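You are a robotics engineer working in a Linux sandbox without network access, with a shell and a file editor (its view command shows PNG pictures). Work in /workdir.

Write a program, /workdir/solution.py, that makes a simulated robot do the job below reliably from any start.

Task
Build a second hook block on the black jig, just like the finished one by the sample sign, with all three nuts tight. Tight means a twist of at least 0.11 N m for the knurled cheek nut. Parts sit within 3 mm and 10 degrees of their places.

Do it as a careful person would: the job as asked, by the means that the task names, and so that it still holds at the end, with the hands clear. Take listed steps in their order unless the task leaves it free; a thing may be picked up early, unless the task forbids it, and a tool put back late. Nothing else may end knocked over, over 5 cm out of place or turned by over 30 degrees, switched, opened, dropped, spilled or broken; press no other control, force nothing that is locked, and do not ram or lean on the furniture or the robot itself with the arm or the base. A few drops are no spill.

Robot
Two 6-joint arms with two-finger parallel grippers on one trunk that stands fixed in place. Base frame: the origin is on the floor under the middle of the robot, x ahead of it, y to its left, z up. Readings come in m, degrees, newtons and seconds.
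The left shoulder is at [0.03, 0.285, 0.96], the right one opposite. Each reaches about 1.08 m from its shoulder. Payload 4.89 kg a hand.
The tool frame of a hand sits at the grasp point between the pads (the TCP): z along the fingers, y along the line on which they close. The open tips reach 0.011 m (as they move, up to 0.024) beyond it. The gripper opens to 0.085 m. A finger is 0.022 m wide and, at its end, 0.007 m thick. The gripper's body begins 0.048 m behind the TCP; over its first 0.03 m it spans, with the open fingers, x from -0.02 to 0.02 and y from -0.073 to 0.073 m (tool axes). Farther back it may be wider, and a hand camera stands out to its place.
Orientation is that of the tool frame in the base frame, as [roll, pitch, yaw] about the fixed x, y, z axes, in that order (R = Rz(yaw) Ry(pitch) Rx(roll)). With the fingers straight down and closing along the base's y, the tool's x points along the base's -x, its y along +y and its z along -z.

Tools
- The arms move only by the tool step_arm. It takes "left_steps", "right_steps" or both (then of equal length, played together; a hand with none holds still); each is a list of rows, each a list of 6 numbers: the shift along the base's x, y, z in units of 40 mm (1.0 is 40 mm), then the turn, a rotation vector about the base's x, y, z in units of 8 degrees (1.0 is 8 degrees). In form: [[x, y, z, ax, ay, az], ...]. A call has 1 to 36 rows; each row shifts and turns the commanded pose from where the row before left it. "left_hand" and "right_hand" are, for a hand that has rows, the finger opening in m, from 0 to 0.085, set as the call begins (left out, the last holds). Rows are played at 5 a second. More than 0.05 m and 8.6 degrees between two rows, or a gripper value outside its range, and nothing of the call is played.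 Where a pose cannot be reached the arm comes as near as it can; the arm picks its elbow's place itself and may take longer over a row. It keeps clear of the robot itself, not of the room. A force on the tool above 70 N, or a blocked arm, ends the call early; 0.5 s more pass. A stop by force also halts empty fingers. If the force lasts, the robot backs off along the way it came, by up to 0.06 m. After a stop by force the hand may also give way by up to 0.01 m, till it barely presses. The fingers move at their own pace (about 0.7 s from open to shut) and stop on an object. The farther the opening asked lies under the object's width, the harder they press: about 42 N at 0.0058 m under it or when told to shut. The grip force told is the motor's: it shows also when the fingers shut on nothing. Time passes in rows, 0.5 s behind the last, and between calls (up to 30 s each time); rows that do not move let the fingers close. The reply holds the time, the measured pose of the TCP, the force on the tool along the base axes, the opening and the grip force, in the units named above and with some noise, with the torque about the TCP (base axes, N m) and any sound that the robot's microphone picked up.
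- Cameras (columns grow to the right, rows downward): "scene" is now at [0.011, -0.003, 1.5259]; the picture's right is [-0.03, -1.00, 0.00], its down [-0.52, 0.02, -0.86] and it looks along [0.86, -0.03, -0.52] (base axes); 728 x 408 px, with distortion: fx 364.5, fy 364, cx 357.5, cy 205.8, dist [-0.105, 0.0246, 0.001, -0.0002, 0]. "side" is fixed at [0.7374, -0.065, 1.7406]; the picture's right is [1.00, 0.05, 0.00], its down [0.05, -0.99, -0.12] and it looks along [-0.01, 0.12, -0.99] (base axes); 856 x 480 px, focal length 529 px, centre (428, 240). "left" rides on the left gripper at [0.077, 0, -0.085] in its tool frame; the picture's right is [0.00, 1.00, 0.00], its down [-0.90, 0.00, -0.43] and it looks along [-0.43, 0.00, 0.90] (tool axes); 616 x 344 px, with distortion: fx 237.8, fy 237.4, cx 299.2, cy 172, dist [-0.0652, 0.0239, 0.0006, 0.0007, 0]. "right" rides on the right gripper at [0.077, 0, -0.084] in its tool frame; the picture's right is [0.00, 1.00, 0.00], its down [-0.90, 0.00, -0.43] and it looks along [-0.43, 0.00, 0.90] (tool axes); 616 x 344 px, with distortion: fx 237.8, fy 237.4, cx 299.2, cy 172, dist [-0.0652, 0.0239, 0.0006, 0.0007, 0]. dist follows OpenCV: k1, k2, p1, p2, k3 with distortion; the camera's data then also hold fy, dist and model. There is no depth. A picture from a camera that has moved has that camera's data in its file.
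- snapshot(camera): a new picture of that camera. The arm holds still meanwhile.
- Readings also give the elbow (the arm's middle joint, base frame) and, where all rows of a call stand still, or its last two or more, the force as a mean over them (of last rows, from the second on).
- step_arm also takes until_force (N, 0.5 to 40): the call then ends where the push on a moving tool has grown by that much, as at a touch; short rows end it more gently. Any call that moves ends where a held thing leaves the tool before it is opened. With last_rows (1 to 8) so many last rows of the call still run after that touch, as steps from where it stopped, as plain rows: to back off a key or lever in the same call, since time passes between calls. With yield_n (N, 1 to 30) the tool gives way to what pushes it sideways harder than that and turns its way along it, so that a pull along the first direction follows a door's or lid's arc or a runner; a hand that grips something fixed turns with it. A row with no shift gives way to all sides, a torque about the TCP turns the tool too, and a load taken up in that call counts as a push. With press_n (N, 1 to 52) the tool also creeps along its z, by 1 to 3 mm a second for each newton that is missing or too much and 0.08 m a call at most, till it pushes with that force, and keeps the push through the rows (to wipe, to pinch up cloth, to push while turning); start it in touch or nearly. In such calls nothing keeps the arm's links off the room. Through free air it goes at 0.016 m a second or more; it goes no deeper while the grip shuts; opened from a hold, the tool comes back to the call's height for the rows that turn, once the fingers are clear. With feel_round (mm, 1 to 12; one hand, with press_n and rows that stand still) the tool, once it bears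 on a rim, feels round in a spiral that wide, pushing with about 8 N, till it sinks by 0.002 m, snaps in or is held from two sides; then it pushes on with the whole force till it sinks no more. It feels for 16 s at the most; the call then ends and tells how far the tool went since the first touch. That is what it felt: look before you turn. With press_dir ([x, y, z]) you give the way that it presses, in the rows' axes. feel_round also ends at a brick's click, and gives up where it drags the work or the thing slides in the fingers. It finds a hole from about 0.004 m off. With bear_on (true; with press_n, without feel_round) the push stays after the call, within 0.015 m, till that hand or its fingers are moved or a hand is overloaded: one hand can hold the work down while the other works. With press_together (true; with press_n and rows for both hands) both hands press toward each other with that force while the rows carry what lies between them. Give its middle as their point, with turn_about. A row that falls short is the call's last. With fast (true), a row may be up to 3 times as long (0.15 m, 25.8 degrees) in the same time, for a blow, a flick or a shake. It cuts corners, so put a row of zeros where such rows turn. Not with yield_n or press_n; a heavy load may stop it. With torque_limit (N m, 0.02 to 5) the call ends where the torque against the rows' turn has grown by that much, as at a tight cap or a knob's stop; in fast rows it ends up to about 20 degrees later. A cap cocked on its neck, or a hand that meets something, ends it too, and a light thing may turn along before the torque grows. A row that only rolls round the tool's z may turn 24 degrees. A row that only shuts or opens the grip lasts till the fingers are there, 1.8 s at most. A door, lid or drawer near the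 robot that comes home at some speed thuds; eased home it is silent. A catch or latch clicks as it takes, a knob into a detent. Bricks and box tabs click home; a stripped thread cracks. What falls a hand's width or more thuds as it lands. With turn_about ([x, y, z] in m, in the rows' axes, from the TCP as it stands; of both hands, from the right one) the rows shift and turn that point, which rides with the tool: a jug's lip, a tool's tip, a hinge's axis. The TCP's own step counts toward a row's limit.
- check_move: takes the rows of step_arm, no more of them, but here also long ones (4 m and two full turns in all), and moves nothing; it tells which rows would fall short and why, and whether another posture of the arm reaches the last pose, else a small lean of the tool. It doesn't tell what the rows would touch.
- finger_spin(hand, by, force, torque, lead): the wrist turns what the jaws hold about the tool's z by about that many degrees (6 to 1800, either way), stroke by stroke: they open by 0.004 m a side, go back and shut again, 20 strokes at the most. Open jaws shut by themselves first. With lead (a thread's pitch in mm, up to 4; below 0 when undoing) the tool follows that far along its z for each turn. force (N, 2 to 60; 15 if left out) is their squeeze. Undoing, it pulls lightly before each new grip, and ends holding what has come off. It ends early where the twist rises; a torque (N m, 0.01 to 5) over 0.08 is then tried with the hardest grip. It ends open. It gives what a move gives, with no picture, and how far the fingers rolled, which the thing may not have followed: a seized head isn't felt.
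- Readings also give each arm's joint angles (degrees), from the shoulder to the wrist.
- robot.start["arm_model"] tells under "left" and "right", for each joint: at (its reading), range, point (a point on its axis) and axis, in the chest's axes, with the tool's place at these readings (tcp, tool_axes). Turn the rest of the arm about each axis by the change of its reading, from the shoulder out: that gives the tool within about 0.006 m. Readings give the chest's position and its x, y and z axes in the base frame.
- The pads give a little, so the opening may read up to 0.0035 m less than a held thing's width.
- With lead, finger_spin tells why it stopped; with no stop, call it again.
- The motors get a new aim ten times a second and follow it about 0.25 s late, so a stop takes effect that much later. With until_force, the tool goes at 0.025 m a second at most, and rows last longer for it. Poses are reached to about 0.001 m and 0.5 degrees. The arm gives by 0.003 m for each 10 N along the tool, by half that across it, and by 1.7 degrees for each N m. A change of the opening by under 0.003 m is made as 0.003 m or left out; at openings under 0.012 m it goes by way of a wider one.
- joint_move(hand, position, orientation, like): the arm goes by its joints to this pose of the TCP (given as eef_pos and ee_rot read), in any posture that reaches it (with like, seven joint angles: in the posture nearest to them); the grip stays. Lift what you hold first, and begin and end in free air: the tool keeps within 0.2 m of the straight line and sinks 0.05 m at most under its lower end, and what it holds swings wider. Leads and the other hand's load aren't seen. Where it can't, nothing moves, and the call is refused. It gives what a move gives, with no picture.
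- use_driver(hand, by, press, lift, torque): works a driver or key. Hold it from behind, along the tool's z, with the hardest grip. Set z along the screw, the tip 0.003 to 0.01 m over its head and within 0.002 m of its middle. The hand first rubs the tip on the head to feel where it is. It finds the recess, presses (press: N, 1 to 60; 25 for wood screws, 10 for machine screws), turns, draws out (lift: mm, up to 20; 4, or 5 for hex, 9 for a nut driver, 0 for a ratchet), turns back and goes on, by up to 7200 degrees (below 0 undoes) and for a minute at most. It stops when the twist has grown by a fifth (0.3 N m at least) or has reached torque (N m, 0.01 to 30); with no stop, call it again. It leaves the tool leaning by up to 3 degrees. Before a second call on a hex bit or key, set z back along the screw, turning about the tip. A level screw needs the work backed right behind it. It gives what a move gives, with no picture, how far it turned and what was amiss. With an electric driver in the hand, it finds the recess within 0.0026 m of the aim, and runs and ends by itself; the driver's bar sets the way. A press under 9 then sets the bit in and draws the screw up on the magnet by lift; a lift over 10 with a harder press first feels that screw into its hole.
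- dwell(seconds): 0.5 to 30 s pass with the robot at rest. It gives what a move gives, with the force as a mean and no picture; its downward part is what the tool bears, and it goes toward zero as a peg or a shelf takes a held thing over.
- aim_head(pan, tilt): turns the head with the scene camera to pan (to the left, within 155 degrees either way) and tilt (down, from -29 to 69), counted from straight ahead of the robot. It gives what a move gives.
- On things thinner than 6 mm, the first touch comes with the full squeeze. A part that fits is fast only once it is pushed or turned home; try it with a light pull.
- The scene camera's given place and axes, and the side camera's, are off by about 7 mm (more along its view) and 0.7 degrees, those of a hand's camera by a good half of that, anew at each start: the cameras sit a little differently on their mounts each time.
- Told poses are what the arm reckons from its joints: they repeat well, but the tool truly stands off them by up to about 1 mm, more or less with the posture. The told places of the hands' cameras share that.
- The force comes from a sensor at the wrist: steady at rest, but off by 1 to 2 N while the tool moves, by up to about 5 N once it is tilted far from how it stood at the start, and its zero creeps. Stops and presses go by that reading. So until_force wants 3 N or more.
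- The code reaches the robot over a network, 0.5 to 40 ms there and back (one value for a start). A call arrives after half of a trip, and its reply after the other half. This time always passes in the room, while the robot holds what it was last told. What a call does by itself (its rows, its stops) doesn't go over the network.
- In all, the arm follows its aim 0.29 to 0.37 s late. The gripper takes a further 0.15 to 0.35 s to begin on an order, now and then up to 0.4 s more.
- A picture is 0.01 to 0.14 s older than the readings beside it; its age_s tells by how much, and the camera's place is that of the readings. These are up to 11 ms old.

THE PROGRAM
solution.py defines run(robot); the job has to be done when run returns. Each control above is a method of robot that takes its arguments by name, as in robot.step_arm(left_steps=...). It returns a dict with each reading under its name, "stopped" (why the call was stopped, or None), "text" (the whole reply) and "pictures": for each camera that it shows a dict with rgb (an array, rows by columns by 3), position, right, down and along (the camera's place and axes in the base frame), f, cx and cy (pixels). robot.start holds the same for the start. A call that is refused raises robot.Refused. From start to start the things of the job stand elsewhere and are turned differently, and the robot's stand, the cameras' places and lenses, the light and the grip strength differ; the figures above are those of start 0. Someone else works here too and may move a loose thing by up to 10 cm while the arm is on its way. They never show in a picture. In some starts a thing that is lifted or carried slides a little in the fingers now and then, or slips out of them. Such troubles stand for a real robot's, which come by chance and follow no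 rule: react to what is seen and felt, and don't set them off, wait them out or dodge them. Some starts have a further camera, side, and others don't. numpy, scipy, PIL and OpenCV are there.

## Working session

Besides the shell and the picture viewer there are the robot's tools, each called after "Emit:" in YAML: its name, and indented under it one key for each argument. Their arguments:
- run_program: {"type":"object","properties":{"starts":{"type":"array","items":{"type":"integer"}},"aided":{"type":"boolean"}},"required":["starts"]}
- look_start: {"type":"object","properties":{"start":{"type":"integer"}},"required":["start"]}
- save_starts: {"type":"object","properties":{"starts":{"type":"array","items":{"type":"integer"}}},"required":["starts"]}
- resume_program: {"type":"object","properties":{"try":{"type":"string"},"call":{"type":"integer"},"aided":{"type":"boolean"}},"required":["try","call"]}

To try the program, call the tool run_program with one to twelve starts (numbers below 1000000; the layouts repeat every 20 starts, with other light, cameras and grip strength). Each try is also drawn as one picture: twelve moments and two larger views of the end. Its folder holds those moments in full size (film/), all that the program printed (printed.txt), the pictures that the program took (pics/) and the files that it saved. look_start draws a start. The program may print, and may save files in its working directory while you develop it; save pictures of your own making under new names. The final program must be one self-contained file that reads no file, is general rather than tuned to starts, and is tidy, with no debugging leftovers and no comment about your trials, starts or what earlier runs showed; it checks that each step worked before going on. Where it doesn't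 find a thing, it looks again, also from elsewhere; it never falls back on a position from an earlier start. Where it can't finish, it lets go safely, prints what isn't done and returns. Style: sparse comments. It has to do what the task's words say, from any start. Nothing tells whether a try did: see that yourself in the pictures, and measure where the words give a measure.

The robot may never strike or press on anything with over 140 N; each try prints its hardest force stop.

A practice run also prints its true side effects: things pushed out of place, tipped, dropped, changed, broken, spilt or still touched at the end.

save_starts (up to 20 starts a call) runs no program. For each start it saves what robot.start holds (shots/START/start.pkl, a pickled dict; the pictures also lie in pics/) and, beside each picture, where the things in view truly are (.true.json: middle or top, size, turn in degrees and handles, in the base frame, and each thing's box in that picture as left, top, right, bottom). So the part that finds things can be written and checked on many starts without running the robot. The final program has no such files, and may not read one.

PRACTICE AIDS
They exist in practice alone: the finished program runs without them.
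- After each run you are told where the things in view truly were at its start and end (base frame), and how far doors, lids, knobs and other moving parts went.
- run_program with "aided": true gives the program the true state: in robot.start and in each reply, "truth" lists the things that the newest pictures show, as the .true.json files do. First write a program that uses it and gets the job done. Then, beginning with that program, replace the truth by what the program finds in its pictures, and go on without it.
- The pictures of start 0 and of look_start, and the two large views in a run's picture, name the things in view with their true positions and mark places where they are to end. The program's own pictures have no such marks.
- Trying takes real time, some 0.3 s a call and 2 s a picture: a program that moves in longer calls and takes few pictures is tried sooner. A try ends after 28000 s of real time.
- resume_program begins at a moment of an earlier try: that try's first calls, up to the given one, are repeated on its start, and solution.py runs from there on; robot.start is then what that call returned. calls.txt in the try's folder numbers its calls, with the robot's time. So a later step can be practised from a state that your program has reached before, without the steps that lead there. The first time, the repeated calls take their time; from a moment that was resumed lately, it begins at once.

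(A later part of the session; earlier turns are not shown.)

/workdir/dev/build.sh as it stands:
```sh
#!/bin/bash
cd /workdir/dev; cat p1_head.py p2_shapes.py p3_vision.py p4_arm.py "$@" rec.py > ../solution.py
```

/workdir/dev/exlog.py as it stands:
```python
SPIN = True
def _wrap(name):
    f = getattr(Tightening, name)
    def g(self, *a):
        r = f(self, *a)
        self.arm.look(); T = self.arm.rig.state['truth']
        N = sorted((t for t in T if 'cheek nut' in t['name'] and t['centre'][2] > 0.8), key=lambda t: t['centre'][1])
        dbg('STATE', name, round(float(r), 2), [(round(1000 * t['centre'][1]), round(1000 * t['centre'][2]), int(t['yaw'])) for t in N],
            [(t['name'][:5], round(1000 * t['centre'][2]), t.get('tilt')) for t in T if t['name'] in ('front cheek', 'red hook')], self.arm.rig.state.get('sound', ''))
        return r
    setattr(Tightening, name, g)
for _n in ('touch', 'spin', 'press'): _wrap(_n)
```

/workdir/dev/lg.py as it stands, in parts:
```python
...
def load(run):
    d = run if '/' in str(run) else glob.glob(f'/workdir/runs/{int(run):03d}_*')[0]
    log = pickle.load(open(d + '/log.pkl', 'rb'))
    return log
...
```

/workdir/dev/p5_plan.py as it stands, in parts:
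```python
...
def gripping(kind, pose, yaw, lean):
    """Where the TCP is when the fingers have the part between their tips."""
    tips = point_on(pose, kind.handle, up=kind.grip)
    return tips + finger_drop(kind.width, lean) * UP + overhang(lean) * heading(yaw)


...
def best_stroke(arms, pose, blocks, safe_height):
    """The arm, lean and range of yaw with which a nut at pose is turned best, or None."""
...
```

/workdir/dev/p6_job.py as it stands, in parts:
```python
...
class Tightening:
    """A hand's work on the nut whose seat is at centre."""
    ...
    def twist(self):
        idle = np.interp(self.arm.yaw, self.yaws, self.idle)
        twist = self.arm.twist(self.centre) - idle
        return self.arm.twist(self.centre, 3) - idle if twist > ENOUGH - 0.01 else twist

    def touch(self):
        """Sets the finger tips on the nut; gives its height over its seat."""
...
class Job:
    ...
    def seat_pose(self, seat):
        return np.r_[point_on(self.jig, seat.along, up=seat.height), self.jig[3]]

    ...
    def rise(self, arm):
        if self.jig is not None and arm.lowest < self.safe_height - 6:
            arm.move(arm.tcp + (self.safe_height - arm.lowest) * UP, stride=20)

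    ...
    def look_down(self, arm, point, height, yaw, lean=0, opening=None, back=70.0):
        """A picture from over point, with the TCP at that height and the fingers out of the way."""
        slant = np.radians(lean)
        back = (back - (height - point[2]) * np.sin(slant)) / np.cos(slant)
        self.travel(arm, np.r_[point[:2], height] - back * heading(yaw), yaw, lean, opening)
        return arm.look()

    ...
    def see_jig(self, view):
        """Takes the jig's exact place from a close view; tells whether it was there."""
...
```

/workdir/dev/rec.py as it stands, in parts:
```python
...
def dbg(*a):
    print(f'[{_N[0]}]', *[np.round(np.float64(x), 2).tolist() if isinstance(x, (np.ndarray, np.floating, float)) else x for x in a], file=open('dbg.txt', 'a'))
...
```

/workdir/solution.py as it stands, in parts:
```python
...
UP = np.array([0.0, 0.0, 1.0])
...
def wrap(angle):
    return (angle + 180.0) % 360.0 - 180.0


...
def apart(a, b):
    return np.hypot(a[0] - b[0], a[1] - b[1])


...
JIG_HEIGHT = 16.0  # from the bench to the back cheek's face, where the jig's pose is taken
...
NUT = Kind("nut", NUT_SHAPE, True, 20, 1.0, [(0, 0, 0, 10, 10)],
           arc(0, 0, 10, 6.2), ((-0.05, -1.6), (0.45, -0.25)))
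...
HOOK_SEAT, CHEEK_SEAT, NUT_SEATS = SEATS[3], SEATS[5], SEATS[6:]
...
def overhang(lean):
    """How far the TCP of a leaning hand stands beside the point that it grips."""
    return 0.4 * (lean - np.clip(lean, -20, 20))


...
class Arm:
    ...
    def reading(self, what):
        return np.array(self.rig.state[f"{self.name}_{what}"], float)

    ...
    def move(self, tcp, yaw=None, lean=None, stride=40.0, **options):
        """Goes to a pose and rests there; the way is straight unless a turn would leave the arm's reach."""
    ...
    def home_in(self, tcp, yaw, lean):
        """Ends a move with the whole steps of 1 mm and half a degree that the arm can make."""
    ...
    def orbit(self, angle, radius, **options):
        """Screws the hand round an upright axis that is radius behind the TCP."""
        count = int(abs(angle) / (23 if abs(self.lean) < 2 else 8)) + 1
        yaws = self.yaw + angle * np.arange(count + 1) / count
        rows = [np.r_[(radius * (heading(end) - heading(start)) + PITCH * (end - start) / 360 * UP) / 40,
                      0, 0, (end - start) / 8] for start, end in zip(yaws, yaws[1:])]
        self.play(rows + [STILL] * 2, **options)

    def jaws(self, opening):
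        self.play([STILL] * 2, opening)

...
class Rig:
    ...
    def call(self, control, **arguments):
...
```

```bash
cd /workdir && cmp solution.py dev/old/final_a.py && for r in 037_start207 037_start211 037_start236; do echo == $r; grep STATE runs/$r/dbg.txt | cut -c1-120; done; python - <<'E'
import json,glob
f=sorted(glob.glob('/workdir/shots/*/pics/*side*.true.json'))[0]
d=json.load(open(f)); d=d if isinstance(d,list) else d.get('things',d)
for t in d:
    if any(k in t['name'] for k in ('nut','cheek','finished')): print(t)
E
```

```text
== 037_start207
[208] STATE touch 5.72 [(111, 812, -165)] [('red h', 787, 2), ('front', 801, 0)] 
[273] STATE spin 0.21 [(111, 808, -165)] [('red h', 787, 2), ('front', 801, 0)] 
[278] STATE touch 0.8 [(111, 808, -165)] [('red h', 787, 2), ('front', 801, 0)] 
[292] STATE press 0.21 [(111, 808, -165)] [('red h', 787, 2), ('front', 801, 0)] 
[334] STATE touch 5.44 [(111, 808, -165), (144, 812, -81)] [('red h', 787, 2), ('front', 801, 0)] 
[409] STATE spin 0.31 [(111, 808, -166), (143, 808, -82)] [('red h', 787, 2), ('front', 801, 0)] 
[413] STATE touch 0.66 [(111, 808, -166), (143, 808, -82)] [('red h', 787, 2), ('front', 801, 0)] 
[432] STATE press 0.22 [(111, 808, -165), (143, 808, -82)] [('red h', 787, 2), ('front', 801, 0)] 
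[475] STATE touch 4.7 [(73, 812, 170), (111, 808, -165), (143, 808, -81)] [('red h', 787, 2), ('front', 801, 0)] 
[602] STATE spin 0.17 [(73, 807, 117), (111, 808, -166), (143, 808, -82)] [('red h', 788, 0), ('front', 801, 0)] 
[607] STATE touch -0.12 [(73, 807, 117), (111, 808, -166), (143, 808, -82)] [('red h', 788, 0), ('front', 801, 0)] 
[623] STATE press 0.24 [(73, 807, 116), (111, 808, -166), (143, 808, -82)] [('red h', 788, 0), ('front', 801, 0)] 
[644] STATE touch 0.78 [(73, 807, 116), (111, 808, -166), (143, 808, -82)] [('red h', 788, 0), ('front', 801, 0)] 
[657] STATE press 0.21 [(73, 807, 116), (111, 808, -166), (143, 808, -82)] [('red h', 788, 0), ('front', 801, 0)] 
[678] STATE touch 0.84 [(73, 807, 116), (111, 808, -166), (143, 808, -82)] [('red h', 788, 0), ('front', 801, 0)] 
[688] STATE press 0.22 [(73, 807, 116), (111, 808, -166), (143, 808, -82)] [('red h', 788, 0), ('front', 801, 0)] 
== 037_start211
[220] STATE touch 5.63 [(4, 812, 47)] [('red h', 787, 3), ('front', 801, 0)] 
[295] STATE spin 0.2 [(4, 807, -56)] [('red h', 787, 2), ('front', 801, 1)] 
[300] STATE touch 0.35 [(4, 807, -56)] [('red h', 787, 2), ('front', 801, 1)] 
[321] STATE press 0.23 [(5, 807, -55)] [('red h', 787, 2), ('front', 801, 1)] 
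[362] STATE touch 5.57 [(5, 807, -55), (37, 812, 142)] [('red h', 787, 2), ('front', 801, 1)] 
[442] STATE spin 0.17 [(4, 807, -55), (37, 808, 142)] [('red h', 787, 2), ('front', 801, 1)] 
[447] STATE touch 0.75 [(4, 807, -55), (37, 808, 142)] [('red h', 787, 2), ('front', 801, 1)] 
[466] STATE press 0.23 [(5, 807, -55), (38, 808, 142)] [('red h', 787, 2), ('front', 801, 0)] 
[510] STATE touch 4.57 [(-33, 812, 137), (5, 807, -55), (38, 808, 142)] [('red h', 787, 2), ('front', 801, 0)] 
[655] STATE spin 0.13 [(-33, 807, 94), (5, 807, -56), (37, 808, 141)] [('red h', 788, 0), ('front', 801, 0)] 
[659] STATE touch -0.43 [(-33, 807, 94), (5, 807, -56), (37, 808, 141)] [('red h', 788, 0), ('front', 801, 0)] 
[678] STATE press 0.24 [(-33, 807, 86), (5, 807, -56), (37, 808, 141)] [('red h', 788, 0), ('front', 801, 0)] 
[699] STATE touch 0.35 [(-33, 807, 86), (5, 807, -56), (37, 808, 141)] [('red h', 788, 0), ('front', 801, 0)] 
[714] STATE press 0.24 [(-33, 807, 86), (5, 807, -56), (37, 808, 141)] [('red h', 788, 0), ('front', 801, 0)] 
[735] STATE touch 0.87 [(-33, 807, 86), (5, 807, -56), (37, 808, 141)] [('red h', 788, 0), ('front', 801, 0)] 
[747] STATE press 0.23 [(-33, 807, 86), (5, 807, -56), (37, 808, 141)] [('red h', 788, 0), ('front', 801, 0)] 
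== 037_start236
[243] STATE touch 5.79 [(-66, 812, -35)] [('red h', 787, 2), ('front', 801, 1)] 
[335] STATE spin 0.13 [(-67, 808, -33)] [('red h', 787, 2), ('front', 801, 1)] 
[339] STATE touch 0.93 [(-67, 808, -33)] [('red h', 787, 2), ('front', 801, 1)] 
[367] STATE press 0.24 [(-66, 808, -37)] [('red h', 787, 2), ('front', 801, 0)] 
[408] STATE touch 5.65 [(-66, 808, -37), (-34, 812, -146)] [('red h', 787, 2), ('front', 801, 0)] 
[513] STATE spin 0.12 [(-67, 808, -37), (-35, 808, -146)] [('red h', 787, 2), ('front', 801, 0)] 
[518] STATE touch 1.09 [(-67, 808, -37), (-35, 808, -146)] [('red h', 787, 2), ('front', 801, 0)] 
[534] STATE press 0.22 [(-65, 808, -36), (-33, 808, -145)] [('red h', 787, 2), ('front', 801, 0)] 
[578] STATE touch 4.98 [(-104, 812, 54), (-65, 808, -36), (-33, 808, -145)] [('red h', 787, 2), ('front', 801, 0)] 
[730] STATE spin 0.09 [(-104, 807, 19), (-66, 808, -37), (-34, 808, -146)] [('red h', 788, 0), ('front', 801, 0)] 
[734] STATE touch 0.06 [(-104, 807, 19), (-66, 808, -37), (-34, 808, -146)] [('red h', 788, 0), ('front', 801, 0)] 
[753] STATE press 0.22 [(-103, 807, 8), (-66, 808, -37), (-34, 808, -146)] [('red h', 788, 0), ('front', 801, 0)] 
[777] STATE touch 0.89 [(-103, 807, 8), (-66, 808, -37), (-34, 808, -146)] [('red h', 788, 0), ('front', 801, 0)] 
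[800] STATE press 0.03 [(-104, 807, 8), (-66, 808, -36), (-34, 808, -146)] [('red h', 788, 0), ('front', 801, 0)] 
[846] STATE spin 0.12 [(-104, 807, 8), (-66, 808, -37), (-34, 808, -146)] [('red h', 788, 0), ('front', 801, 0)] 
[850] STATE touch 0.87 [(-104, 807, 8), (-66, 808, -37), (-34, 808, -146)] [('red h', 788, 0), ('front', 801, 0)] 
[870] STATE press 0.26 [(-103, 807, 8), (-66, 808, -37), (-34, 808, -146)] [('red h', 788, 0), ('front', 801, 0)] 
[892] STATE touch 0.87 [(-103, 807, 8), (-66, 808, -37), (-34, 808, -146)] [('red h', 788, 0), ('front', 801, 0)] 
[908] STATE press -0.02 [(-103, 807, 8), (-66, 808, -37), (-34, 808, -146)] [('red h', 788, 0), ('front', 801, 0)] 
[954] STATE spin 0.12 [(-104, 807, 8), (-66, 808, -37), (-34, 808, -146)] [('red h', 788, 0), ('front', 801, 0)] 
[958] STATE touch 0.97 [(-104, 807, 8), (-66, 808, -37), (-34, 808, -146)] [('red h', 788, 0), ('front', 801, 0)] 
[978] STATE press 0.07 [(-103, 807, 8), (-66, 808, -37), (-34, 808, -146)] [('red h', 788, 0), ('front', 801, 0)] 
[1024] STATE spin 0.14 [(-104, 807, 8), (-66, 808, -37), (-34, 808, -146)] [('red h', 788, 0), ('front', 801, 0)] 
{'name': 'front cheek', 'centre': [0.784, -0.004, 0.77], 'size': [0.134, 0.038, 0.002], 'yaw': -73.0, 'tilt': 0, 'foot_top_z': [0.769, 0.771], 'box': [439, 232, 471, 304]}
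{'name': 'knurled cheek nut', 'centre': [0.874, -0.188, 0.765], 'size': [0.02, 0.02, 0.01], 'yaw': -73.0, 'tilt': 0, 'foot_top_z': [0.76, 0.77], 'box': [495, 368, 506, 379]}
{'name': 'knurled cheek nut', 'centre': [0.769, -0.205, 0.765], 'size': [0.02, 0.02, 0.01], 'yaw': 35.0, 'tilt': 0, 'foot_top_z': [0.76, 0.77], 'box': [435, 373, 446, 385]}
{'name': 'knurled cheek nut', 'centre': [0.76, -0.282, 0.765], 'size': [0.02, 0.02, 0.01], 'yaw': -33.0, 'tilt': 0, 'foot_top_z': [0.76, 0.77], 'box': [428, 417, 439, 429]}
{'name': 'finished hook block', 'centre': [0.855, -0.309, 0.779], 'size': [0.17, 0.05, 0.039], 'yaw': -90.0, 'tilt': 0, 'foot_top_z': [0.76, 0.799], 'box': [473, 393, 502, 480]}
{'name': 'cheek rest', 'centre': [0.785, -0.008, 0.764], 'size': [0.096, 0.044, 0.009], 'yaw': -73.0, 'tilt': 0, 'foot_top_z': [0.76, 0.769], 'box': [438, 242, 474, 298]}
```

```bash
cd /workdir/dev && cat > exundo2.py <<'E'
SPIN = True
_plain = Job.build
def _build(self):
    _plain(self)
    for seat in NUT_SEATS[::-1]:
        pose = self.seat_pose(seat)
        blocks = [b for b in self.blocks() if apart(b, pose) > 1 or b[5] > 12]
        stroke = best_stroke(self.rig.arms, pose, blocks, self.safe_height)
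        arm, lean, first, last = stroke
        self.jig[2] = arm.bench + JIG_HEIGHT
        self.see_jig(self.look_down(arm, pose, self.jig[2] + 75, (first + last) / 2, lean, 12, 55))
        pose = self.seat_pose(seat)
        def state():
            for cam in (arm.name, 'scene'):
                self.rig.call('snapshot', camera=cam)
                N = [t for t in self.rig.state['truth'] if 'cheek nut' in t['name'] and apart(1000 * np.array(t['centre']), pose) < 10]
                if N: return N[0]
        nut = state(); y0 = nut['yaw']; centre = pose[:3]
        def delta():
            n = state(); return f"{wrap(n['yaw'] - y0):.0f}" if n else '?'
        work = Tightening(stroke, centre)
        dbg('UNDO', seat.name, arm.name, lean, 'z', str(nut['centre'][2]), 'yaw', str(y0), 'own', self.twists[seat.name], 'gap', work.touch())
        radius = overhang(lean)
        def tw():
            return arm.twist(centre, 3) - np.interp(arm.yaw, work.yaws, work.idle)
        def turn(start, steps):
            tcp = gripping(NUT, np.r_[centre, 0], start, lean) + 1.2 * UP; out = []
            arm.move(arm.tcp + 15 * UP); arm.move(tcp + 20 * UP, start, lean, opening=28); arm.move(tcp, start, lean, stride=4, until_force=5)
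            arm.home_in(tcp, start, lean); arm.jaws(12); out.append(f'{arm.reading("grip_force"):.0f}N')
            for s in steps:
                arm.orbit(s, radius); t = tw(); out.append(f'{delta()}:{100 * t:.0f}')
            arm.jaws(28); arm.move(arm.tcp + 20 * UP); dbg('UNDO  ', 'undo' if steps[0] > 0 else 'redo', ' '.join(out))
        with suppress(Trouble):
            turn(last + 2, [4] * 8 + [8] * 6)
            turn(first - 2, [-10] * 3 + [-6] * 12)
        self.rise(arm)
Job.build = _build
E
./build.sh p5_plan.py p6_job.py exlog.py exundo2.py; python -c "import ast;ast.parse(open('/workdir/solution.py').read())"
```

```text
(no output)
```

Emit:
run_program:
  starts: [204,206,207,211,217,236,247,262,111]
  aided: true

```text
start 204: the program ran to its end; ended at 1814 s after 1275 calls; force stops 0; side effects: none; picture: runs/041_start204/film.png
truly, at the start (base frame, m): small cream sheave middle [0.646, 0.134, 0.772], turned -58.0 degrees; large teal sheave middle [0.811, 0.083, 0.772], turned 150.0 degrees; hook spacer middle [0.769, 0.009, 0.764], turned 123.0 degrees; red hook middle [0.841, 0.189, 0.764], turned -101.0 degrees; hook spacer middle [0.866, 0.132, 0.764], turned 5.0 degrees; front cheek middle [0.63, 0.028, 0.77], turned -134.0 degrees; knurled cheek nut middle [0.542, -0.06, 0.765], turned -112.0 degrees; knurled cheek nut middle [0.437, -0.082, 0.765], turned 133.0 degrees; knurled cheek nut middle [0.393, -0.208, 0.765], turned -141.0 degrees; finished hook block middle [0.492, -0.222, 0.779], turned -135.0 degrees; sample sign middle [0.544, -0.269, 0.773], turned -135.0 degrees; broken mainspring middle [0.639, -0.254, 0.764], turned -135.0 degrees; zero button middle [0.746, -0.244, 0.783], slid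 to -0.0 (shut 0.0, open 0.003); kitchen scale tare button middle [0.526, -0.371, 0.779], slid to -0.0 (shut 0.0, open 0.002); pinned back cheek middle [0.682, -0.068, 0.793], turned -135.0 degrees; kitchen scale middle [0.626, -0.392, 0.769], turned -135.0 degrees
truly, at the end (base frame, m): small cream sheave middle [0.717, -0.034, 0.788], turned -45.0 degrees; large teal sheave middle [0.684, -0.066, 0.788], turned 165.0 degrees; hook spacer middle [0.645, -0.103, 0.78], turned 117.0 degrees; red hook middle [0.629, -0.118, 0.788], turned -137.0 degrees; hook spacer middle [0.644, -0.104, 0.796], turned 49.0 degrees; front cheek middle [0.682, -0.067, 0.801], turned -136.0 degrees; knurled cheek nut middle [0.684, -0.066, 0.807], turned 115.0 degrees; knurled cheek nut middle [0.645, -0.103, 0.807], turned 1.0 degrees; knurled cheek nut middle [0.717, -0.034, 0.807], turned 97.0 degrees; kitchen scale tare button middle [0.526, -0.371, 0.779], slid to -0.0 (shut 0.0, open 0.002); sample sign middle [0.544, -0.269, 0.773], turned -135.0 degrees; finished hook block middle [0.492, -0.222, 0.779], turned -135.0 degrees; kitchen scale middle [0.626, -0.392, 0.769], turned -135.0 degrees; broken mainspring middle [0.639, -0.254, 0.764], turned -135.0 degrees; zero button middle [0.746, -0.244, 0.783], slid to -0.0 (shut 0.0, open 0.003); hand tachometer middle [0.763, -0.233, 0.772], turned 33.0 degrees
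truly, parts that move: zero button slides from 0 (shut) to 3 (open) mm: -0 at the start, -0 to -0 on the way, -0 at the end; kitchen scale tare button slides from 0 (shut) to 2 (open) mm: -0 at the start, -0 to -0 on the way, -0 at the end; tachometer spindle turns from 0 (shut) to 360 (open) degrees: -0 at the start, -0 to -0 on the way, -0 at the end; tachometer pointer turns from 0 (shut) to 270 (open) degrees: 0 at the start, 0 to 0 on the way, 0 at the end
The hook block is built: hook end nut at 0.23 N m, middle nut at 0.22 N m, wide end nut at 0.22 N m
cpu 61.6

start 206: the program ran to its end; ended at 1818 s after 1265 calls; force stops 0; side effects: none; picture: runs/041_start206/film.png
truly, at the start (base frame, m): small cream sheave middle [0.877, 0.018, 0.772], turned -78.0 degrees; large teal sheave middle [0.9, 0.103, 0.772], turned -102.0 degrees; hook spacer middle [0.633, -0.228, 0.764], turned -106.0 degrees; red hook middle [0.775, 0.104, 0.764], turned 60.0 degrees; hook spacer middle [0.853, 0.149, 0.764], turned 142.0 degrees; front cheek middle [0.66, 0.017, 0.77], turned -124.0 degrees; knurled cheek nut middle [0.628, -0.1, 0.765], turned -114.0 degrees; knurled cheek nut middle [0.531, -0.16, 0.765], turned -141.0 degrees; knurled cheek nut middle [0.459, -0.146, 0.765], turned 5.0 degrees; kitchen scale tare button middle [0.562, -0.406, 0.779], slid to -0.0 (shut 0.0, open 0.002); finished hook block middle [0.528, -0.257, 0.779], turned -135.0 degrees; sample sign middle [0.58, -0.304, 0.773], turned -135.0 degrees; kitchen scale middle [0.661, -0.428, 0.769], turned -135.0 degrees; broken mainspring middle [0.674, -0.289, 0.764], turned -135.0 degrees; cheek rest middle [0.658, 0.014, 0.764], turned -124.0 degrees; zero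 button middle [0.782, -0.279, 0.783], slid to -0.0 (shut 0.0, open 0.003)
truly, at the end (base frame, m): small cream sheave middle [0.752, -0.068, 0.788], turned -62.0 degrees; large teal sheave middle [0.719, -0.101, 0.788], turned -88.0 degrees; hook spacer middle [0.68, -0.139, 0.78], turned -106.0 degrees; red hook middle [0.665, -0.154, 0.788], turned -135.0 degrees; hook spacer middle [0.68, -0.139, 0.796], turned -173.0 degrees; front cheek middle [0.718, -0.102, 0.801], turned -135.0 degrees; knurled cheek nut middle [0.751, -0.068, 0.808], turned -156.0 degrees; knurled cheek nut middle [0.68, -0.139, 0.807], turned 100.0 degrees; knurled cheek nut middle [0.719, -0.101, 0.808], turned -51.0 degrees; kitchen scale tare button middle [0.562, -0.406, 0.779], slid to -0.0 (shut 0.0, open 0.002); finished hook block middle [0.528, -0.257, 0.779], turned -135.0 degrees; sample sign middle [0.58, -0.304, 0.773], turned -135.0 degrees; kitchen scale middle [0.661, -0.428, 0.769], turned -135.0 degrees; broken mainspring middle [0.674, -0.289, 0.764], turned -135.0 degrees; zero button middle [0.782, -0.279, 0.783], slid to -0.0 (shut 0.0, open 0.003)
truly, parts that move: kitchen scale tare button slides from 0 (shut) to 2 (open) mm: -0 at the start, -0 to -0 on the way, -0 at the end; zero button slides from 0 (shut) to 3 (open) mm: -0 at the start, -0 to -0 on the way, -0 at the end; tachometer spindle turns from 0 (shut) to 360 (open) degrees: -0 at the start, -0 to -0 on the way, -0 at the end; tachometer pointer turns from 0 (shut) to 270 (open) degrees: 0 at the start, 0 to 0 on the way, 0 at the end
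Trying again: a part slipped from the fingers
Trying again: a part slipped from the fingers
The hook block is built: hook end nut at 0.22 N m, middle nut at 0.18 N m, wide end nut at 0.22 N m
cpu 88.7

start 207: the program ran to its end; ended at 1844 s after 1214 calls; force stops 0; side effects: none; picture: runs/041_start207/film.png
truly, at the start (base frame, m): small cream sheave middle [0.87, 0.385, 0.772], turned 70.0 degrees; large teal sheave middle [0.847, 0.224, 0.772], turned 28.0 degrees; hook spacer middle [0.883, 0.325, 0.764], turned -146.0 degrees; red hook middle [0.734, 0.299, 0.764], turned 140.0 degrees; hook spacer middle [0.828, 0.308, 0.764], turned -156.0 degrees; front cheek middle [0.638, 0.234, 0.77], turned -131.0 degrees; knurled cheek nut middle [0.638, 0.152, 0.765], turned -165.0 degrees; knurled cheek nut middle [0.589, 0.078, 0.765], turned -81.0 degrees; knurled cheek nut middle [0.408, -0.031, 0.765], turned 170.0 degrees; finished hook block middle [0.528, -0.045, 0.779], turned -135.0 degrees; sample sign middle [0.58, -0.092, 0.773], turned -135.0 degrees; broken mainspring middle [0.674, -0.077, 0.764], turned -135.0 degrees; cheek rest middle [0.635, 0.231, 0.764], turned -131.0 degrees; kitchen scale tare button middle [0.561, -0.194, 0.779], slid to -0.0 (shut 0.0, open 0.002); pinned back cheek middle [0.717, 0.109, 0.793], turned -135.0 degrees; zero button middle [0.782, -0.067, 0.783], slid to -0.0 (shut 0.0, open 0.003)
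truly, at the end (base frame, m): small cream sheave middle [0.753, 0.143, 0.788], turned 69.0 degrees; large teal sheave middle [0.719, 0.111, 0.788], turned 26.0 degrees; hook spacer middle [0.681, 0.074, 0.78], turned -147.0 degrees; red hook middle [0.665, 0.059, 0.788], turned -136.0 degrees; hook spacer middle [0.681, 0.074, 0.796], turned -122.0 degrees; front cheek middle [0.718, 0.11, 0.801], turned -136.0 degrees; knurled cheek nut middle [0.719, 0.111, 0.808], turned -166.0 degrees; knurled cheek nut middle [0.752, 0.143, 0.808], turned -81.0 degrees; knurled cheek nut middle [0.68, 0.073, 0.807], turned 115.0 degrees; kitchen scale tare button middle [0.561, -0.194, 0.779], slid to -0.0 (shut 0.0, open 0.002); cheek rest middle [0.635, 0.231, 0.764], turned -131.0 degrees; kitchen scale middle [0.661, -0.216, 0.769], turned -135.0 degrees; sample sign middle [0.58, -0.092, 0.773], turned -135.0 degrees; finished hook block middle [0.528, -0.045, 0.779], turned -135.0 degrees
truly, parts that move: kitchen scale tare button slides from 0 (shut) to 2 (open) mm: -0 at the start, -0 to -0 on the way, -0 at the end; zero button slides from 0 (shut) to 3 (open) mm: -0 at the start, -0 to -0 on the way, -0 at the end; tachometer spindle turns from 0 (shut) to 360 (open) degrees: -0 at the start, -0 to -0 on the way, -0 at the end; tachometer pointer turns from 0 (shut) to 270 (open) degrees: 0 at the start, 0 to 0 on the way, 0 at the end; smooth black clockwork motor winding square turns from 0 (shut) to -360 (open) degrees: 0 at the start, 0 to 0 on the way, 0 at the end; electric motor reversing lever turns from 0 (shut) to 28 (open) degrees: 0 at the start, 0 to 0 on the way, 0 at the end; smooth black motor brake lever turns from 0 (shut) to -22 (open) degrees: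 0 at the start, 0 to 0 on the way, 0 at the end
Trying again: the bench was not felt where it was seen
The hook block is built: hook end nut at 0.21 N m, middle nut at 0.25 N m, wide end nut at 0.22 N m
cpu 84.9

start 211: the program ran to its end; ended at 1760 s after 1189 calls; force stops 0; side effects: none; picture: runs/041_start211/film.png
truly, at the start (base frame, m): small cream sheave middle [0.636, 0.174, 0.772], turned 120.0 degrees; large teal sheave middle [0.781, 0.098, 0.772], turned 2.0 degrees; hook spacer middle [0.601, 0.04, 0.764], turned 40.0 degrees; red hook middle [0.746, 0.253, 0.764], turned -15.0 degrees; hook spacer middle [0.895, 0.23, 0.764], turned 80.0 degrees; front cheek middle [0.688, 0.135, 0.77], turned -130.0 degrees; knurled cheek nut middle [0.571, 0.076, 0.765], turned 142.0 degrees; knurled cheek nut middle [0.492, -0.009, 0.765], turned 48.0 degrees; knurled cheek nut middle [0.529, 0.097, 0.765], turned 137.0 degrees; finished hook block middle [0.492, -0.151, 0.779], turned -135.0 degrees; sample sign middle [0.545, -0.198, 0.773], turned -135.0 degrees; broken mainspring middle [0.639, -0.183, 0.764], turned -135.0 degrees; cheek rest middle [0.686, 0.132, 0.764], turned -130.0 degrees; kitchen scale tare button middle [0.526, -0.3, 0.779], slid to -0.0 (shut 0.0, open 0.002); pinned back cheek middle [0.682, 0.003, 0.793], turned -135.0 degrees; zero button middle [0.746, -0.173, 0.783], slid to -0.0 (shut 0.0, open 0.003)
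truly, at the end (base frame, m): small cream sheave middle [0.715, 0.036, 0.788], turned 119.0 degrees; large teal sheave middle [0.682, 0.004, 0.788], turned 31.0 degrees; hook spacer middle [0.644, -0.034, 0.78], turned 40.0 degrees; red hook middle [0.629, -0.049, 0.788], turned -135.0 degrees; hook spacer middle [0.644, -0.034, 0.796], turned 124.0 degrees; front cheek middle [0.681, 0.003, 0.801], turned -136.0 degrees; knurled cheek nut middle [0.715, 0.036, 0.808], turned 141.0 degrees; knurled cheek nut middle [0.682, 0.004, 0.808], turned 38.0 degrees; knurled cheek nut middle [0.644, -0.034, 0.807], turned 96.0 degrees; kitchen scale tare button middle [0.526, -0.3, 0.779], slid to -0.0 (shut 0.0, open 0.002); kitchen scale middle [0.626, -0.322, 0.769], turned -135.0 degrees; sample sign middle [0.545, -0.198, 0.773], turned -135.0 degrees; finished hook block middle [0.492, -0.151, 0.779], turned -135.0 degrees; broken mainspring middle [0.639, -0.183, 0.764], turned -135.0 degrees; cheek rest middle [0.686, 0.132, 0.764], turned -130.0 degrees; zero button middle [0.746, -0.173, 0.783], slid to -0.0 (shut 0.0, open 0.003)
truly, parts that move: kitchen scale tare button slides from 0 (shut) to 2 (open) mm: -0 at the start, -0 to -0 on the way, -0 at the end; zero button slides from 0 (shut) to 3 (open) mm: -0 at the start, -0 to -0 on the way, -0 at the end; tachometer spindle turns from 0 (shut) to 360 (open) degrees: -0 at the start, -0 to -0 on the way, -0 at the end; tachometer pointer turns from 0 (shut) to 270 (open) degrees: 0 at the start, 0 to 0 on the way, 0 at the end; electric motor reversing lever turns from 0 (shut) to 28 (open) degrees: 0 at the start, 0 to 0 on the way, 0 at the end
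The hook block is built: hook end nut at 0.23 N m, middle nut at 0.23 N m, wide end nut at 0.22 N m
cpu 62.6

start 217: the program ran to its end; ended at 1737 s after 1236 calls; force stops 0; side effects: none; picture: runs/041_start217/film.png
truly, at the start (base frame, m): small cream sheave middle [0.569, 0.021, 0.772], turned -21.0 degrees; large teal sheave middle [0.895, 0.315, 0.772], turned 110.0 degrees; hook spacer middle [0.713, 0.33, 0.764], turned 163.0 degrees; red hook middle [0.743, 0.216, 0.764], turned -98.0 degrees; hook spacer middle [0.765, 0.151, 0.764], turned -122.0 degrees; front cheek middle [0.6, 0.19, 0.77], turned -129.0 degrees; knurled cheek nut middle [0.53, 0.101, 0.765], turned -154.0 degrees; knurled cheek nut middle [0.504, 0.061, 0.765], turned -141.0 degrees; knurled cheek nut middle [0.428, 0.029, 0.765], turned -82.0 degrees; kitchen scale tare button middle [0.526, -0.229, 0.779], slid to -0.0 (shut 0.0, open 0.002); sample sign middle [0.544, -0.127, 0.773], turned -135.0 degrees; finished hook block middle [0.492, -0.081, 0.779], turned -135.0 degrees; broken mainspring middle [0.639, -0.113, 0.764], turned -135.0 degrees; kitchen scale middle [0.626, -0.251, 0.769], turned -135.0 degrees; zero button middle [0.746, -0.103, 0.783], slid to -0.0 (shut 0.0, open 0.003); hand tachometer middle [0.763, -0.092, 0.772], turned 33.0 degrees
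truly, at the end (base frame, m): small cream sheave middle [0.717, 0.108, 0.788], turned -22.0 degrees; large teal sheave middle [0.684, 0.076, 0.788], turned 109.0 degrees; hook spacer middle [0.645, 0.038, 0.78], turned 162.0 degrees; red hook middle [0.63, 0.023, 0.788], turned -135.0 degrees; hook spacer middle [0.645, 0.038, 0.796], turned -90.0 degrees; front cheek middle [0.682, 0.074, 0.801], turned -136.0 degrees; knurled cheek nut middle [0.717, 0.108, 0.808], turned -154.0 degrees; knurled cheek nut middle [0.684, 0.076, 0.808], turned -141.0 degrees; knurled cheek nut middle [0.645, 0.038, 0.807], turned -124.0 degrees; kitchen scale tare button middle [0.526, -0.229, 0.779], slid to -0.0 (shut 0.0, open 0.002); kitchen scale middle [0.626, -0.251, 0.769], turned -135.0 degrees; cheek rest middle [0.597, 0.187, 0.764], turned -129.0 degrees; sample sign middle [0.544, -0.127, 0.773], turned -135.0 degrees; finished hook block middle [0.492, -0.081, 0.779], turned -135.0 degrees; broken mainspring middle [0.639, -0.113, 0.764], turned -135.0 degrees
truly, parts that move: kitchen scale tare button slides from 0 (shut) to 2 (open) mm: -0 at the start, -0 to -0 on the way, -0 at the end; zero button slides from 0 (shut) to 3 (open) mm: -0 at the start, -0 to -0 on the way, -0 at the end; tachometer spindle turns from 0 (shut) to 360 (open) degrees: -0 at the start, -0 to -0 on the way, -0 at the end; tachometer pointer turns from 0 (shut) to 270 (open) degrees: 0 at the start, 0 to 0 on the way, 0 at the end; smooth black clockwork motor winding square turns from 0 (shut) to -360 (open) degrees: 0 at the start, 0 to 0 on the way, 0 at the end; outer terminal nut turns from 0 (shut) to 360 (open) degrees: -0 at the start, -0 to -0 on the way, -0 at the end; electric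 motor reversing lever turns from 0 (shut) to 28 (open) degrees: 0 at the start, 0 to 0 on the way, 0 at the end
The hook block is built: hook end nut at 0.22 N m, middle nut at 0.23 N m, wide end nut at 0.16 N m
cpu 61.9

start 236: the program ran to its end; ended at 2097 s after 1519 calls; force stops 0; side effects: none; picture: runs/041_start236/film.png
truly, at the start (base frame, m): small cream sheave middle [0.88, 0.007, 0.772], turned 48.0 degrees; large teal sheave middle [0.95, 0.09, 0.772], turned -82.0 degrees; hook spacer middle [0.626, -0.043, 0.764], turned -3.0 degrees; red hook middle [0.828, 0.188, 0.764], turned 51.0 degrees; hook spacer middle [0.832, 0.1, 0.764], turned 176.0 degrees; front cheek middle [0.69, 0.03, 0.77], turned -119.0 degrees; knurled cheek nut middle [0.612, -0.1, 0.765], turned 54.0 degrees; knurled cheek nut middle [0.579, -0.07, 0.765], turned -146.0 degrees; knurled cheek nut middle [0.523, -0.132, 0.765], turned -35.0 degrees; cheek rest middle [0.688, 0.026, 0.764], turned -119.0 degrees; kitchen scale tare button middle [0.597, -0.37, 0.779], slid to -0.0 (shut 0.0, open 0.002); sample sign middle [0.615, -0.269, 0.773], turned -135.0 degrees; kitchen scale middle [0.697, -0.392, 0.769], turned -135.0 degrees; finished hook block middle [0.563, -0.222, 0.779], turned -135.0 degrees; broken mainspring middle [0.709, -0.254, 0.764], turned -135.0 degrees; pinned back cheek middle [0.752, -0.068, 0.793], turned -135.0 degrees
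truly, at the end (base frame, m): small cream sheave middle [0.787, -0.034, 0.788], turned 62.0 degrees; large teal sheave middle [0.754, -0.067, 0.788], turned -51.0 degrees; hook spacer middle [0.716, -0.104, 0.78], turned 0.0 degrees; red hook middle [0.701, -0.12, 0.788], turned -135.0 degrees; hook spacer middle [0.716, -0.105, 0.796], turned -138.0 degrees; front cheek middle [0.754, -0.068, 0.801], turned -135.0 degrees; knurled cheek nut middle [0.716, -0.105, 0.807], turned -89.0 degrees; knurled cheek nut middle [0.787, -0.034, 0.808], turned -173.0 degrees; knurled cheek nut middle [0.754, -0.067, 0.808], turned -85.0 degrees; kitchen scale tare button middle [0.597, -0.37, 0.779], slid to -0.0 (shut 0.0, open 0.002); finished hook block middle [0.563, -0.222, 0.779], turned -135.0 degrees; sample sign middle [0.615, -0.269, 0.773], turned -135.0 degrees; kitchen scale middle [0.697, -0.392, 0.769], turned -135.0 degrees; broken mainspring middle [0.709, -0.254, 0.764], turned -135.0 degrees
truly, parts that move: kitchen scale tare button slides from 0 (shut) to 2 (open) mm: -0 at the start, -0 to -0 on the way, -0 at the end; zero button slides from 0 (shut) to 3 (open) mm: -0 at the start, -0 to -0 on the way, -0 at the end; tachometer spindle turns from 0 (shut) to 360 (open) degrees: -0 at the start, -0 to -0 on the way, -0 at the end; tachometer pointer turns from 0 (shut) to 270 (open) degrees: 0 at the start, 0 to 0 on the way, 0 at the end; smooth black clockwork motor winding square turns from 0 (shut) to -360 (open) degrees: 0 at the start, 0 to 0 on the way, 0 at the end
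Trying again: the hook end nut does not get tight
The hook block is built: hook end nut at 0.14 N m, middle nut at 0.24 N m, wide end nut at 0.22 N m
cpu 64.8

start 247: the program ran to its end; ended at 1677 s after 1225 calls; force stops 0; side effects: none; picture: runs/041_start247/film.png
truly, at the start (base frame, m): small cream sheave middle [0.87, 0.385, 0.772], turned 70.0 degrees; large teal sheave middle [0.846, 0.225, 0.772], turned 28.0 degrees; hook spacer middle [0.883, 0.326, 0.764], turned -146.0 degrees; red hook middle [0.734, 0.299, 0.764], turned 140.0 degrees; hook spacer middle [0.828, 0.308, 0.764], turned -156.0 degrees; front cheek middle [0.638, 0.234, 0.77], turned -131.0 degrees; knurled cheek nut middle [0.638, 0.152, 0.765], turned -165.0 degrees; knurled cheek nut middle [0.589, 0.078, 0.765], turned -81.0 degrees; knurled cheek nut middle [0.408, -0.031, 0.765], turned 170.0 degrees; sample sign middle [0.58, -0.092, 0.773], turned -135.0 degrees; kitchen scale tare button middle [0.561, -0.194, 0.779], slid to -0.0 (shut 0.0, open 0.002); finished hook block middle [0.528, -0.045, 0.779], turned -135.0 degrees; broken mainspring middle [0.674, -0.077, 0.764], turned -135.0 degrees; kitchen scale middle [0.661, -0.216, 0.769], turned -135.0 degrees; zero button middle [0.782, -0.067, 0.783], slid to -0.0 (shut 0.0, open 0.003); cheek rest middle [0.635, 0.231, 0.764], turned -131.0 degrees
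truly, at the end (base frame, m): small cream sheave middle [0.752, 0.143, 0.788], turned 69.0 degrees; large teal sheave middle [0.719, 0.111, 0.788], turned 42.0 degrees; hook spacer middle [0.68, 0.074, 0.78], turned -147.0 degrees; red hook middle [0.665, 0.059, 0.788], turned -135.0 degrees; hook spacer middle [0.68, 0.074, 0.796], turned -125.0 degrees; front cheek middle [0.717, 0.11, 0.801], turned -136.0 degrees; knurled cheek nut middle [0.719, 0.111, 0.808], turned -165.0 degrees; knurled cheek nut middle [0.752, 0.143, 0.808], turned -82.0 degrees; knurled cheek nut middle [0.68, 0.073, 0.807], turned 116.0 degrees; kitchen scale tare button middle [0.561, -0.194, 0.779], slid to -0.0 (shut 0.0, open 0.002); cheek rest middle [0.635, 0.231, 0.764], turned -131.0 degrees; kitchen scale middle [0.661, -0.216, 0.769], turned -135.0 degrees; sample sign middle [0.58, -0.092, 0.773], turned -135.0 degrees; finished hook block middle [0.528, -0.045, 0.779], turned -135.0 degrees
truly, parts that move: kitchen scale tare button slides from 0 (shut) to 2 (open) mm: -0 at the start, -0 to -0 on the way, -0 at the end; zero button slides from 0 (shut) to 3 (open) mm: -0 at the start, -0 to -0 on the way, -0 at the end; tachometer spindle turns from 0 (shut) to 360 (open) degrees: -0 at the start, -0 to -0 on the way, -0 at the end; tachometer pointer turns from 0 (shut) to 270 (open) degrees: 0 at the start, 0 to 0 on the way, 0 at the end; electric motor reversing lever turns from 0 (shut) to 28 (open) degrees: 0 at the start, 0 to 0 on the way, 0 at the end
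The hook block is built: hook end nut at 0.16 N m, middle nut at 0.22 N m, wide end nut at 0.23 N m
cpu 62.7

start 262: the program ran to its end; ended at 2077 s after 1439 calls; force stops 0; side effects: none; picture: runs/041_start262/film.png
truly, at the start (base frame, m): small cream sheave middle [0.864, 0.047, 0.772], turned -130.0 degrees; large teal sheave middle [0.93, 0.08, 0.772], turned -91.0 degrees; hook spacer middle [0.95, 0.184, 0.764], turned 36.0 degrees; red hook middle [0.873, 0.143, 0.764], turned -19.0 degrees; hook spacer middle [0.94, 0.24, 0.764], turned -100.0 degrees; front cheek middle [0.743, 0.079, 0.77], turned -114.0 degrees; knurled cheek nut middle [0.646, -0.015, 0.765], turned 73.0 degrees; knurled cheek nut middle [0.676, -0.151, 0.765], turned -152.0 degrees; knurled cheek nut middle [0.55, -0.063, 0.765], turned -163.0 degrees; finished hook block middle [0.563, -0.222, 0.779], turned -135.0 degrees; sample sign middle [0.615, -0.269, 0.773], turned -135.0 degrees; kitchen scale tare button middle [0.597, -0.37, 0.779], slid to -0.0 (shut 0.0, open 0.002); broken mainspring middle [0.709, -0.254, 0.764], turned -135.0 degrees; kitchen scale middle [0.697, -0.392, 0.769], turned -135.0 degrees; zero button middle [0.817, -0.244, 0.783], slid to -0.0 (shut 0.0, open 0.003); pinned back cheek middle [0.752, -0.068, 0.793], turned -135.0 degrees
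truly, at the end (base frame, m): small cream sheave middle [0.787, -0.035, 0.788], turned -116.0 degrees; large teal sheave middle [0.753, -0.067, 0.788], turned -62.0 degrees; hook spacer middle [0.714, -0.104, 0.796], turned 77.0 degrees; red hook middle [0.7, -0.119, 0.788], turned -135.0 degrees; hook spacer middle [0.715, -0.105, 0.78], turned -86.0 degrees; front cheek middle [0.752, -0.068, 0.801], turned -136.0 degrees; knurled cheek nut middle [0.786, -0.035, 0.807], turned -58.0 degrees; knurled cheek nut middle [0.715, -0.104, 0.807], turned 140.0 degrees; knurled cheek nut middle [0.753, -0.067, 0.807], turned -52.0 degrees; kitchen scale tare button middle [0.597, -0.37, 0.779], slid to -0.0 (shut 0.0, open 0.002); finished hook block middle [0.563, -0.222, 0.779], turned -135.0 degrees; sample sign middle [0.615, -0.269, 0.773], turned -135.0 degrees; kitchen scale middle [0.697, -0.392, 0.769], turned -135.0 degrees; broken mainspring middle [0.709, -0.254, 0.764], turned -135.0 degrees
truly, parts that move: kitchen scale tare button slides from 0 (shut) to 2 (open) mm: -0 at the start, -0 to -0 on the way, -0 at the end; zero button slides from 0 (shut) to 3 (open) mm: -0 at the start, -0 to -0 on the way, -0 at the end; tachometer spindle turns from 0 (shut) to 360 (open) degrees: -0 at the start, -0 to -0 on the way, -0 at the end; tachometer pointer turns from 0 (shut) to 270 (open) degrees: 0 at the start, 0 to 0 on the way, 0 at the end; smooth black clockwork motor winding square turns from 0 (shut) to -360 (open) degrees: 0 at the start, 0 to 0 on the way, 0 at the end
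The hook block is built: hook end nut at 0.23 N m, middle nut at 0.24 N m, wide end nut at 0.23 N m
cpu 63.0

start 111: the program ran to its end; ended at 1886 s after 1286 calls; force stops 0; side effects: none; picture: runs/041_start111/film.png
truly, at the start (base frame, m): small cream sheave middle [0.636, 0.174, 0.772], turned 120.0 degrees; large teal sheave middle [0.781, 0.098, 0.772], turned 2.0 degrees; hook spacer middle [0.601, 0.04, 0.764], turned 40.0 degrees; red hook middle [0.746, 0.253, 0.764], turned -15.0 degrees; hook spacer middle [0.895, 0.229, 0.764], turned 80.0 degrees; front cheek middle [0.688, 0.135, 0.77], turned -130.0 degrees; knurled cheek nut middle [0.571, 0.076, 0.765], turned 142.0 degrees; knurled cheek nut middle [0.492, -0.009, 0.765], turned 48.0 degrees; knurled cheek nut middle [0.529, 0.097, 0.765], turned 137.0 degrees; finished hook block middle [0.492, -0.151, 0.779], turned -135.0 degrees; sample sign middle [0.544, -0.198, 0.773], turned -135.0 degrees; kitchen scale tare button middle [0.526, -0.3, 0.779], slid to -0.0 (shut 0.0, open 0.002); broken mainspring middle [0.639, -0.183, 0.764], turned -135.0 degrees; kitchen scale middle [0.626, -0.322, 0.769], turned -135.0 degrees; zero button middle [0.746, -0.174, 0.783], slid to -0.0 (shut 0.0, open 0.003); pinned back cheek middle [0.682, 0.003, 0.793], turned -135.0 degrees
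truly, at the end (base frame, m): small cream sheave middle [0.717, 0.037, 0.788], turned 121.0 degrees; large teal sheave middle [0.684, 0.005, 0.788], turned 31.0 degrees; hook spacer middle [0.646, -0.033, 0.78], turned 40.0 degrees; red hook middle [0.631, -0.048, 0.788], turned -136.0 degrees; hook spacer middle [0.646, -0.034, 0.796], turned 128.0 degrees; front cheek middle [0.683, 0.003, 0.801], turned -135.0 degrees; knurled cheek nut middle [0.717, 0.037, 0.808], turned 104.0 degrees; knurled cheek nut middle [0.684, 0.004, 0.808], turned 11.0 degrees; knurled cheek nut middle [0.646, -0.034, 0.807], turned 13.0 degrees; kitchen scale tare button middle [0.526, -0.3, 0.779], slid to -0.0 (shut 0.0, open 0.002); kitchen scale middle [0.626, -0.322, 0.769], turned -135.0 degrees; sample sign middle [0.544, -0.198, 0.773], turned -135.0 degrees; finished hook block middle [0.492, -0.151, 0.779], turned -135.0 degrees; broken mainspring middle [0.639, -0.183, 0.764], turned -135.0 degrees; cheek rest middle [0.686, 0.132, 0.764], turned -130.0 degrees; zero button middle [0.746, -0.174, 0.783], slid to -0.0 (shut 0.0, open 0.003)
truly, parts that move: kitchen scale tare button slides from 0 (shut) to 2 (open) mm: -0 at the start, -0 to -0 on the way, -0 at the end; zero button slides from 0 (shut) to 3 (open) mm: -0 at the start, -0 to -0 on the way, -0 at the end; tachometer spindle turns from 0 (shut) to 360 (open) degrees: -0 at the start, -0 to -0 on the way, -0 at the end; tachometer pointer turns from 0 (shut) to 270 (open) degrees: 0 at the start, 0 to 0 on the way, 0 at the end; electric motor reversing lever turns from 0 (shut) to 28 (open) degrees: 0 at the start, 0 to 0 on the way, 0 at the end
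The hook block is built: hook end nut at 0.17 N m, middle nut at 0.17 N m, wide end nut at 0.16 N m
cpu 62.0
```

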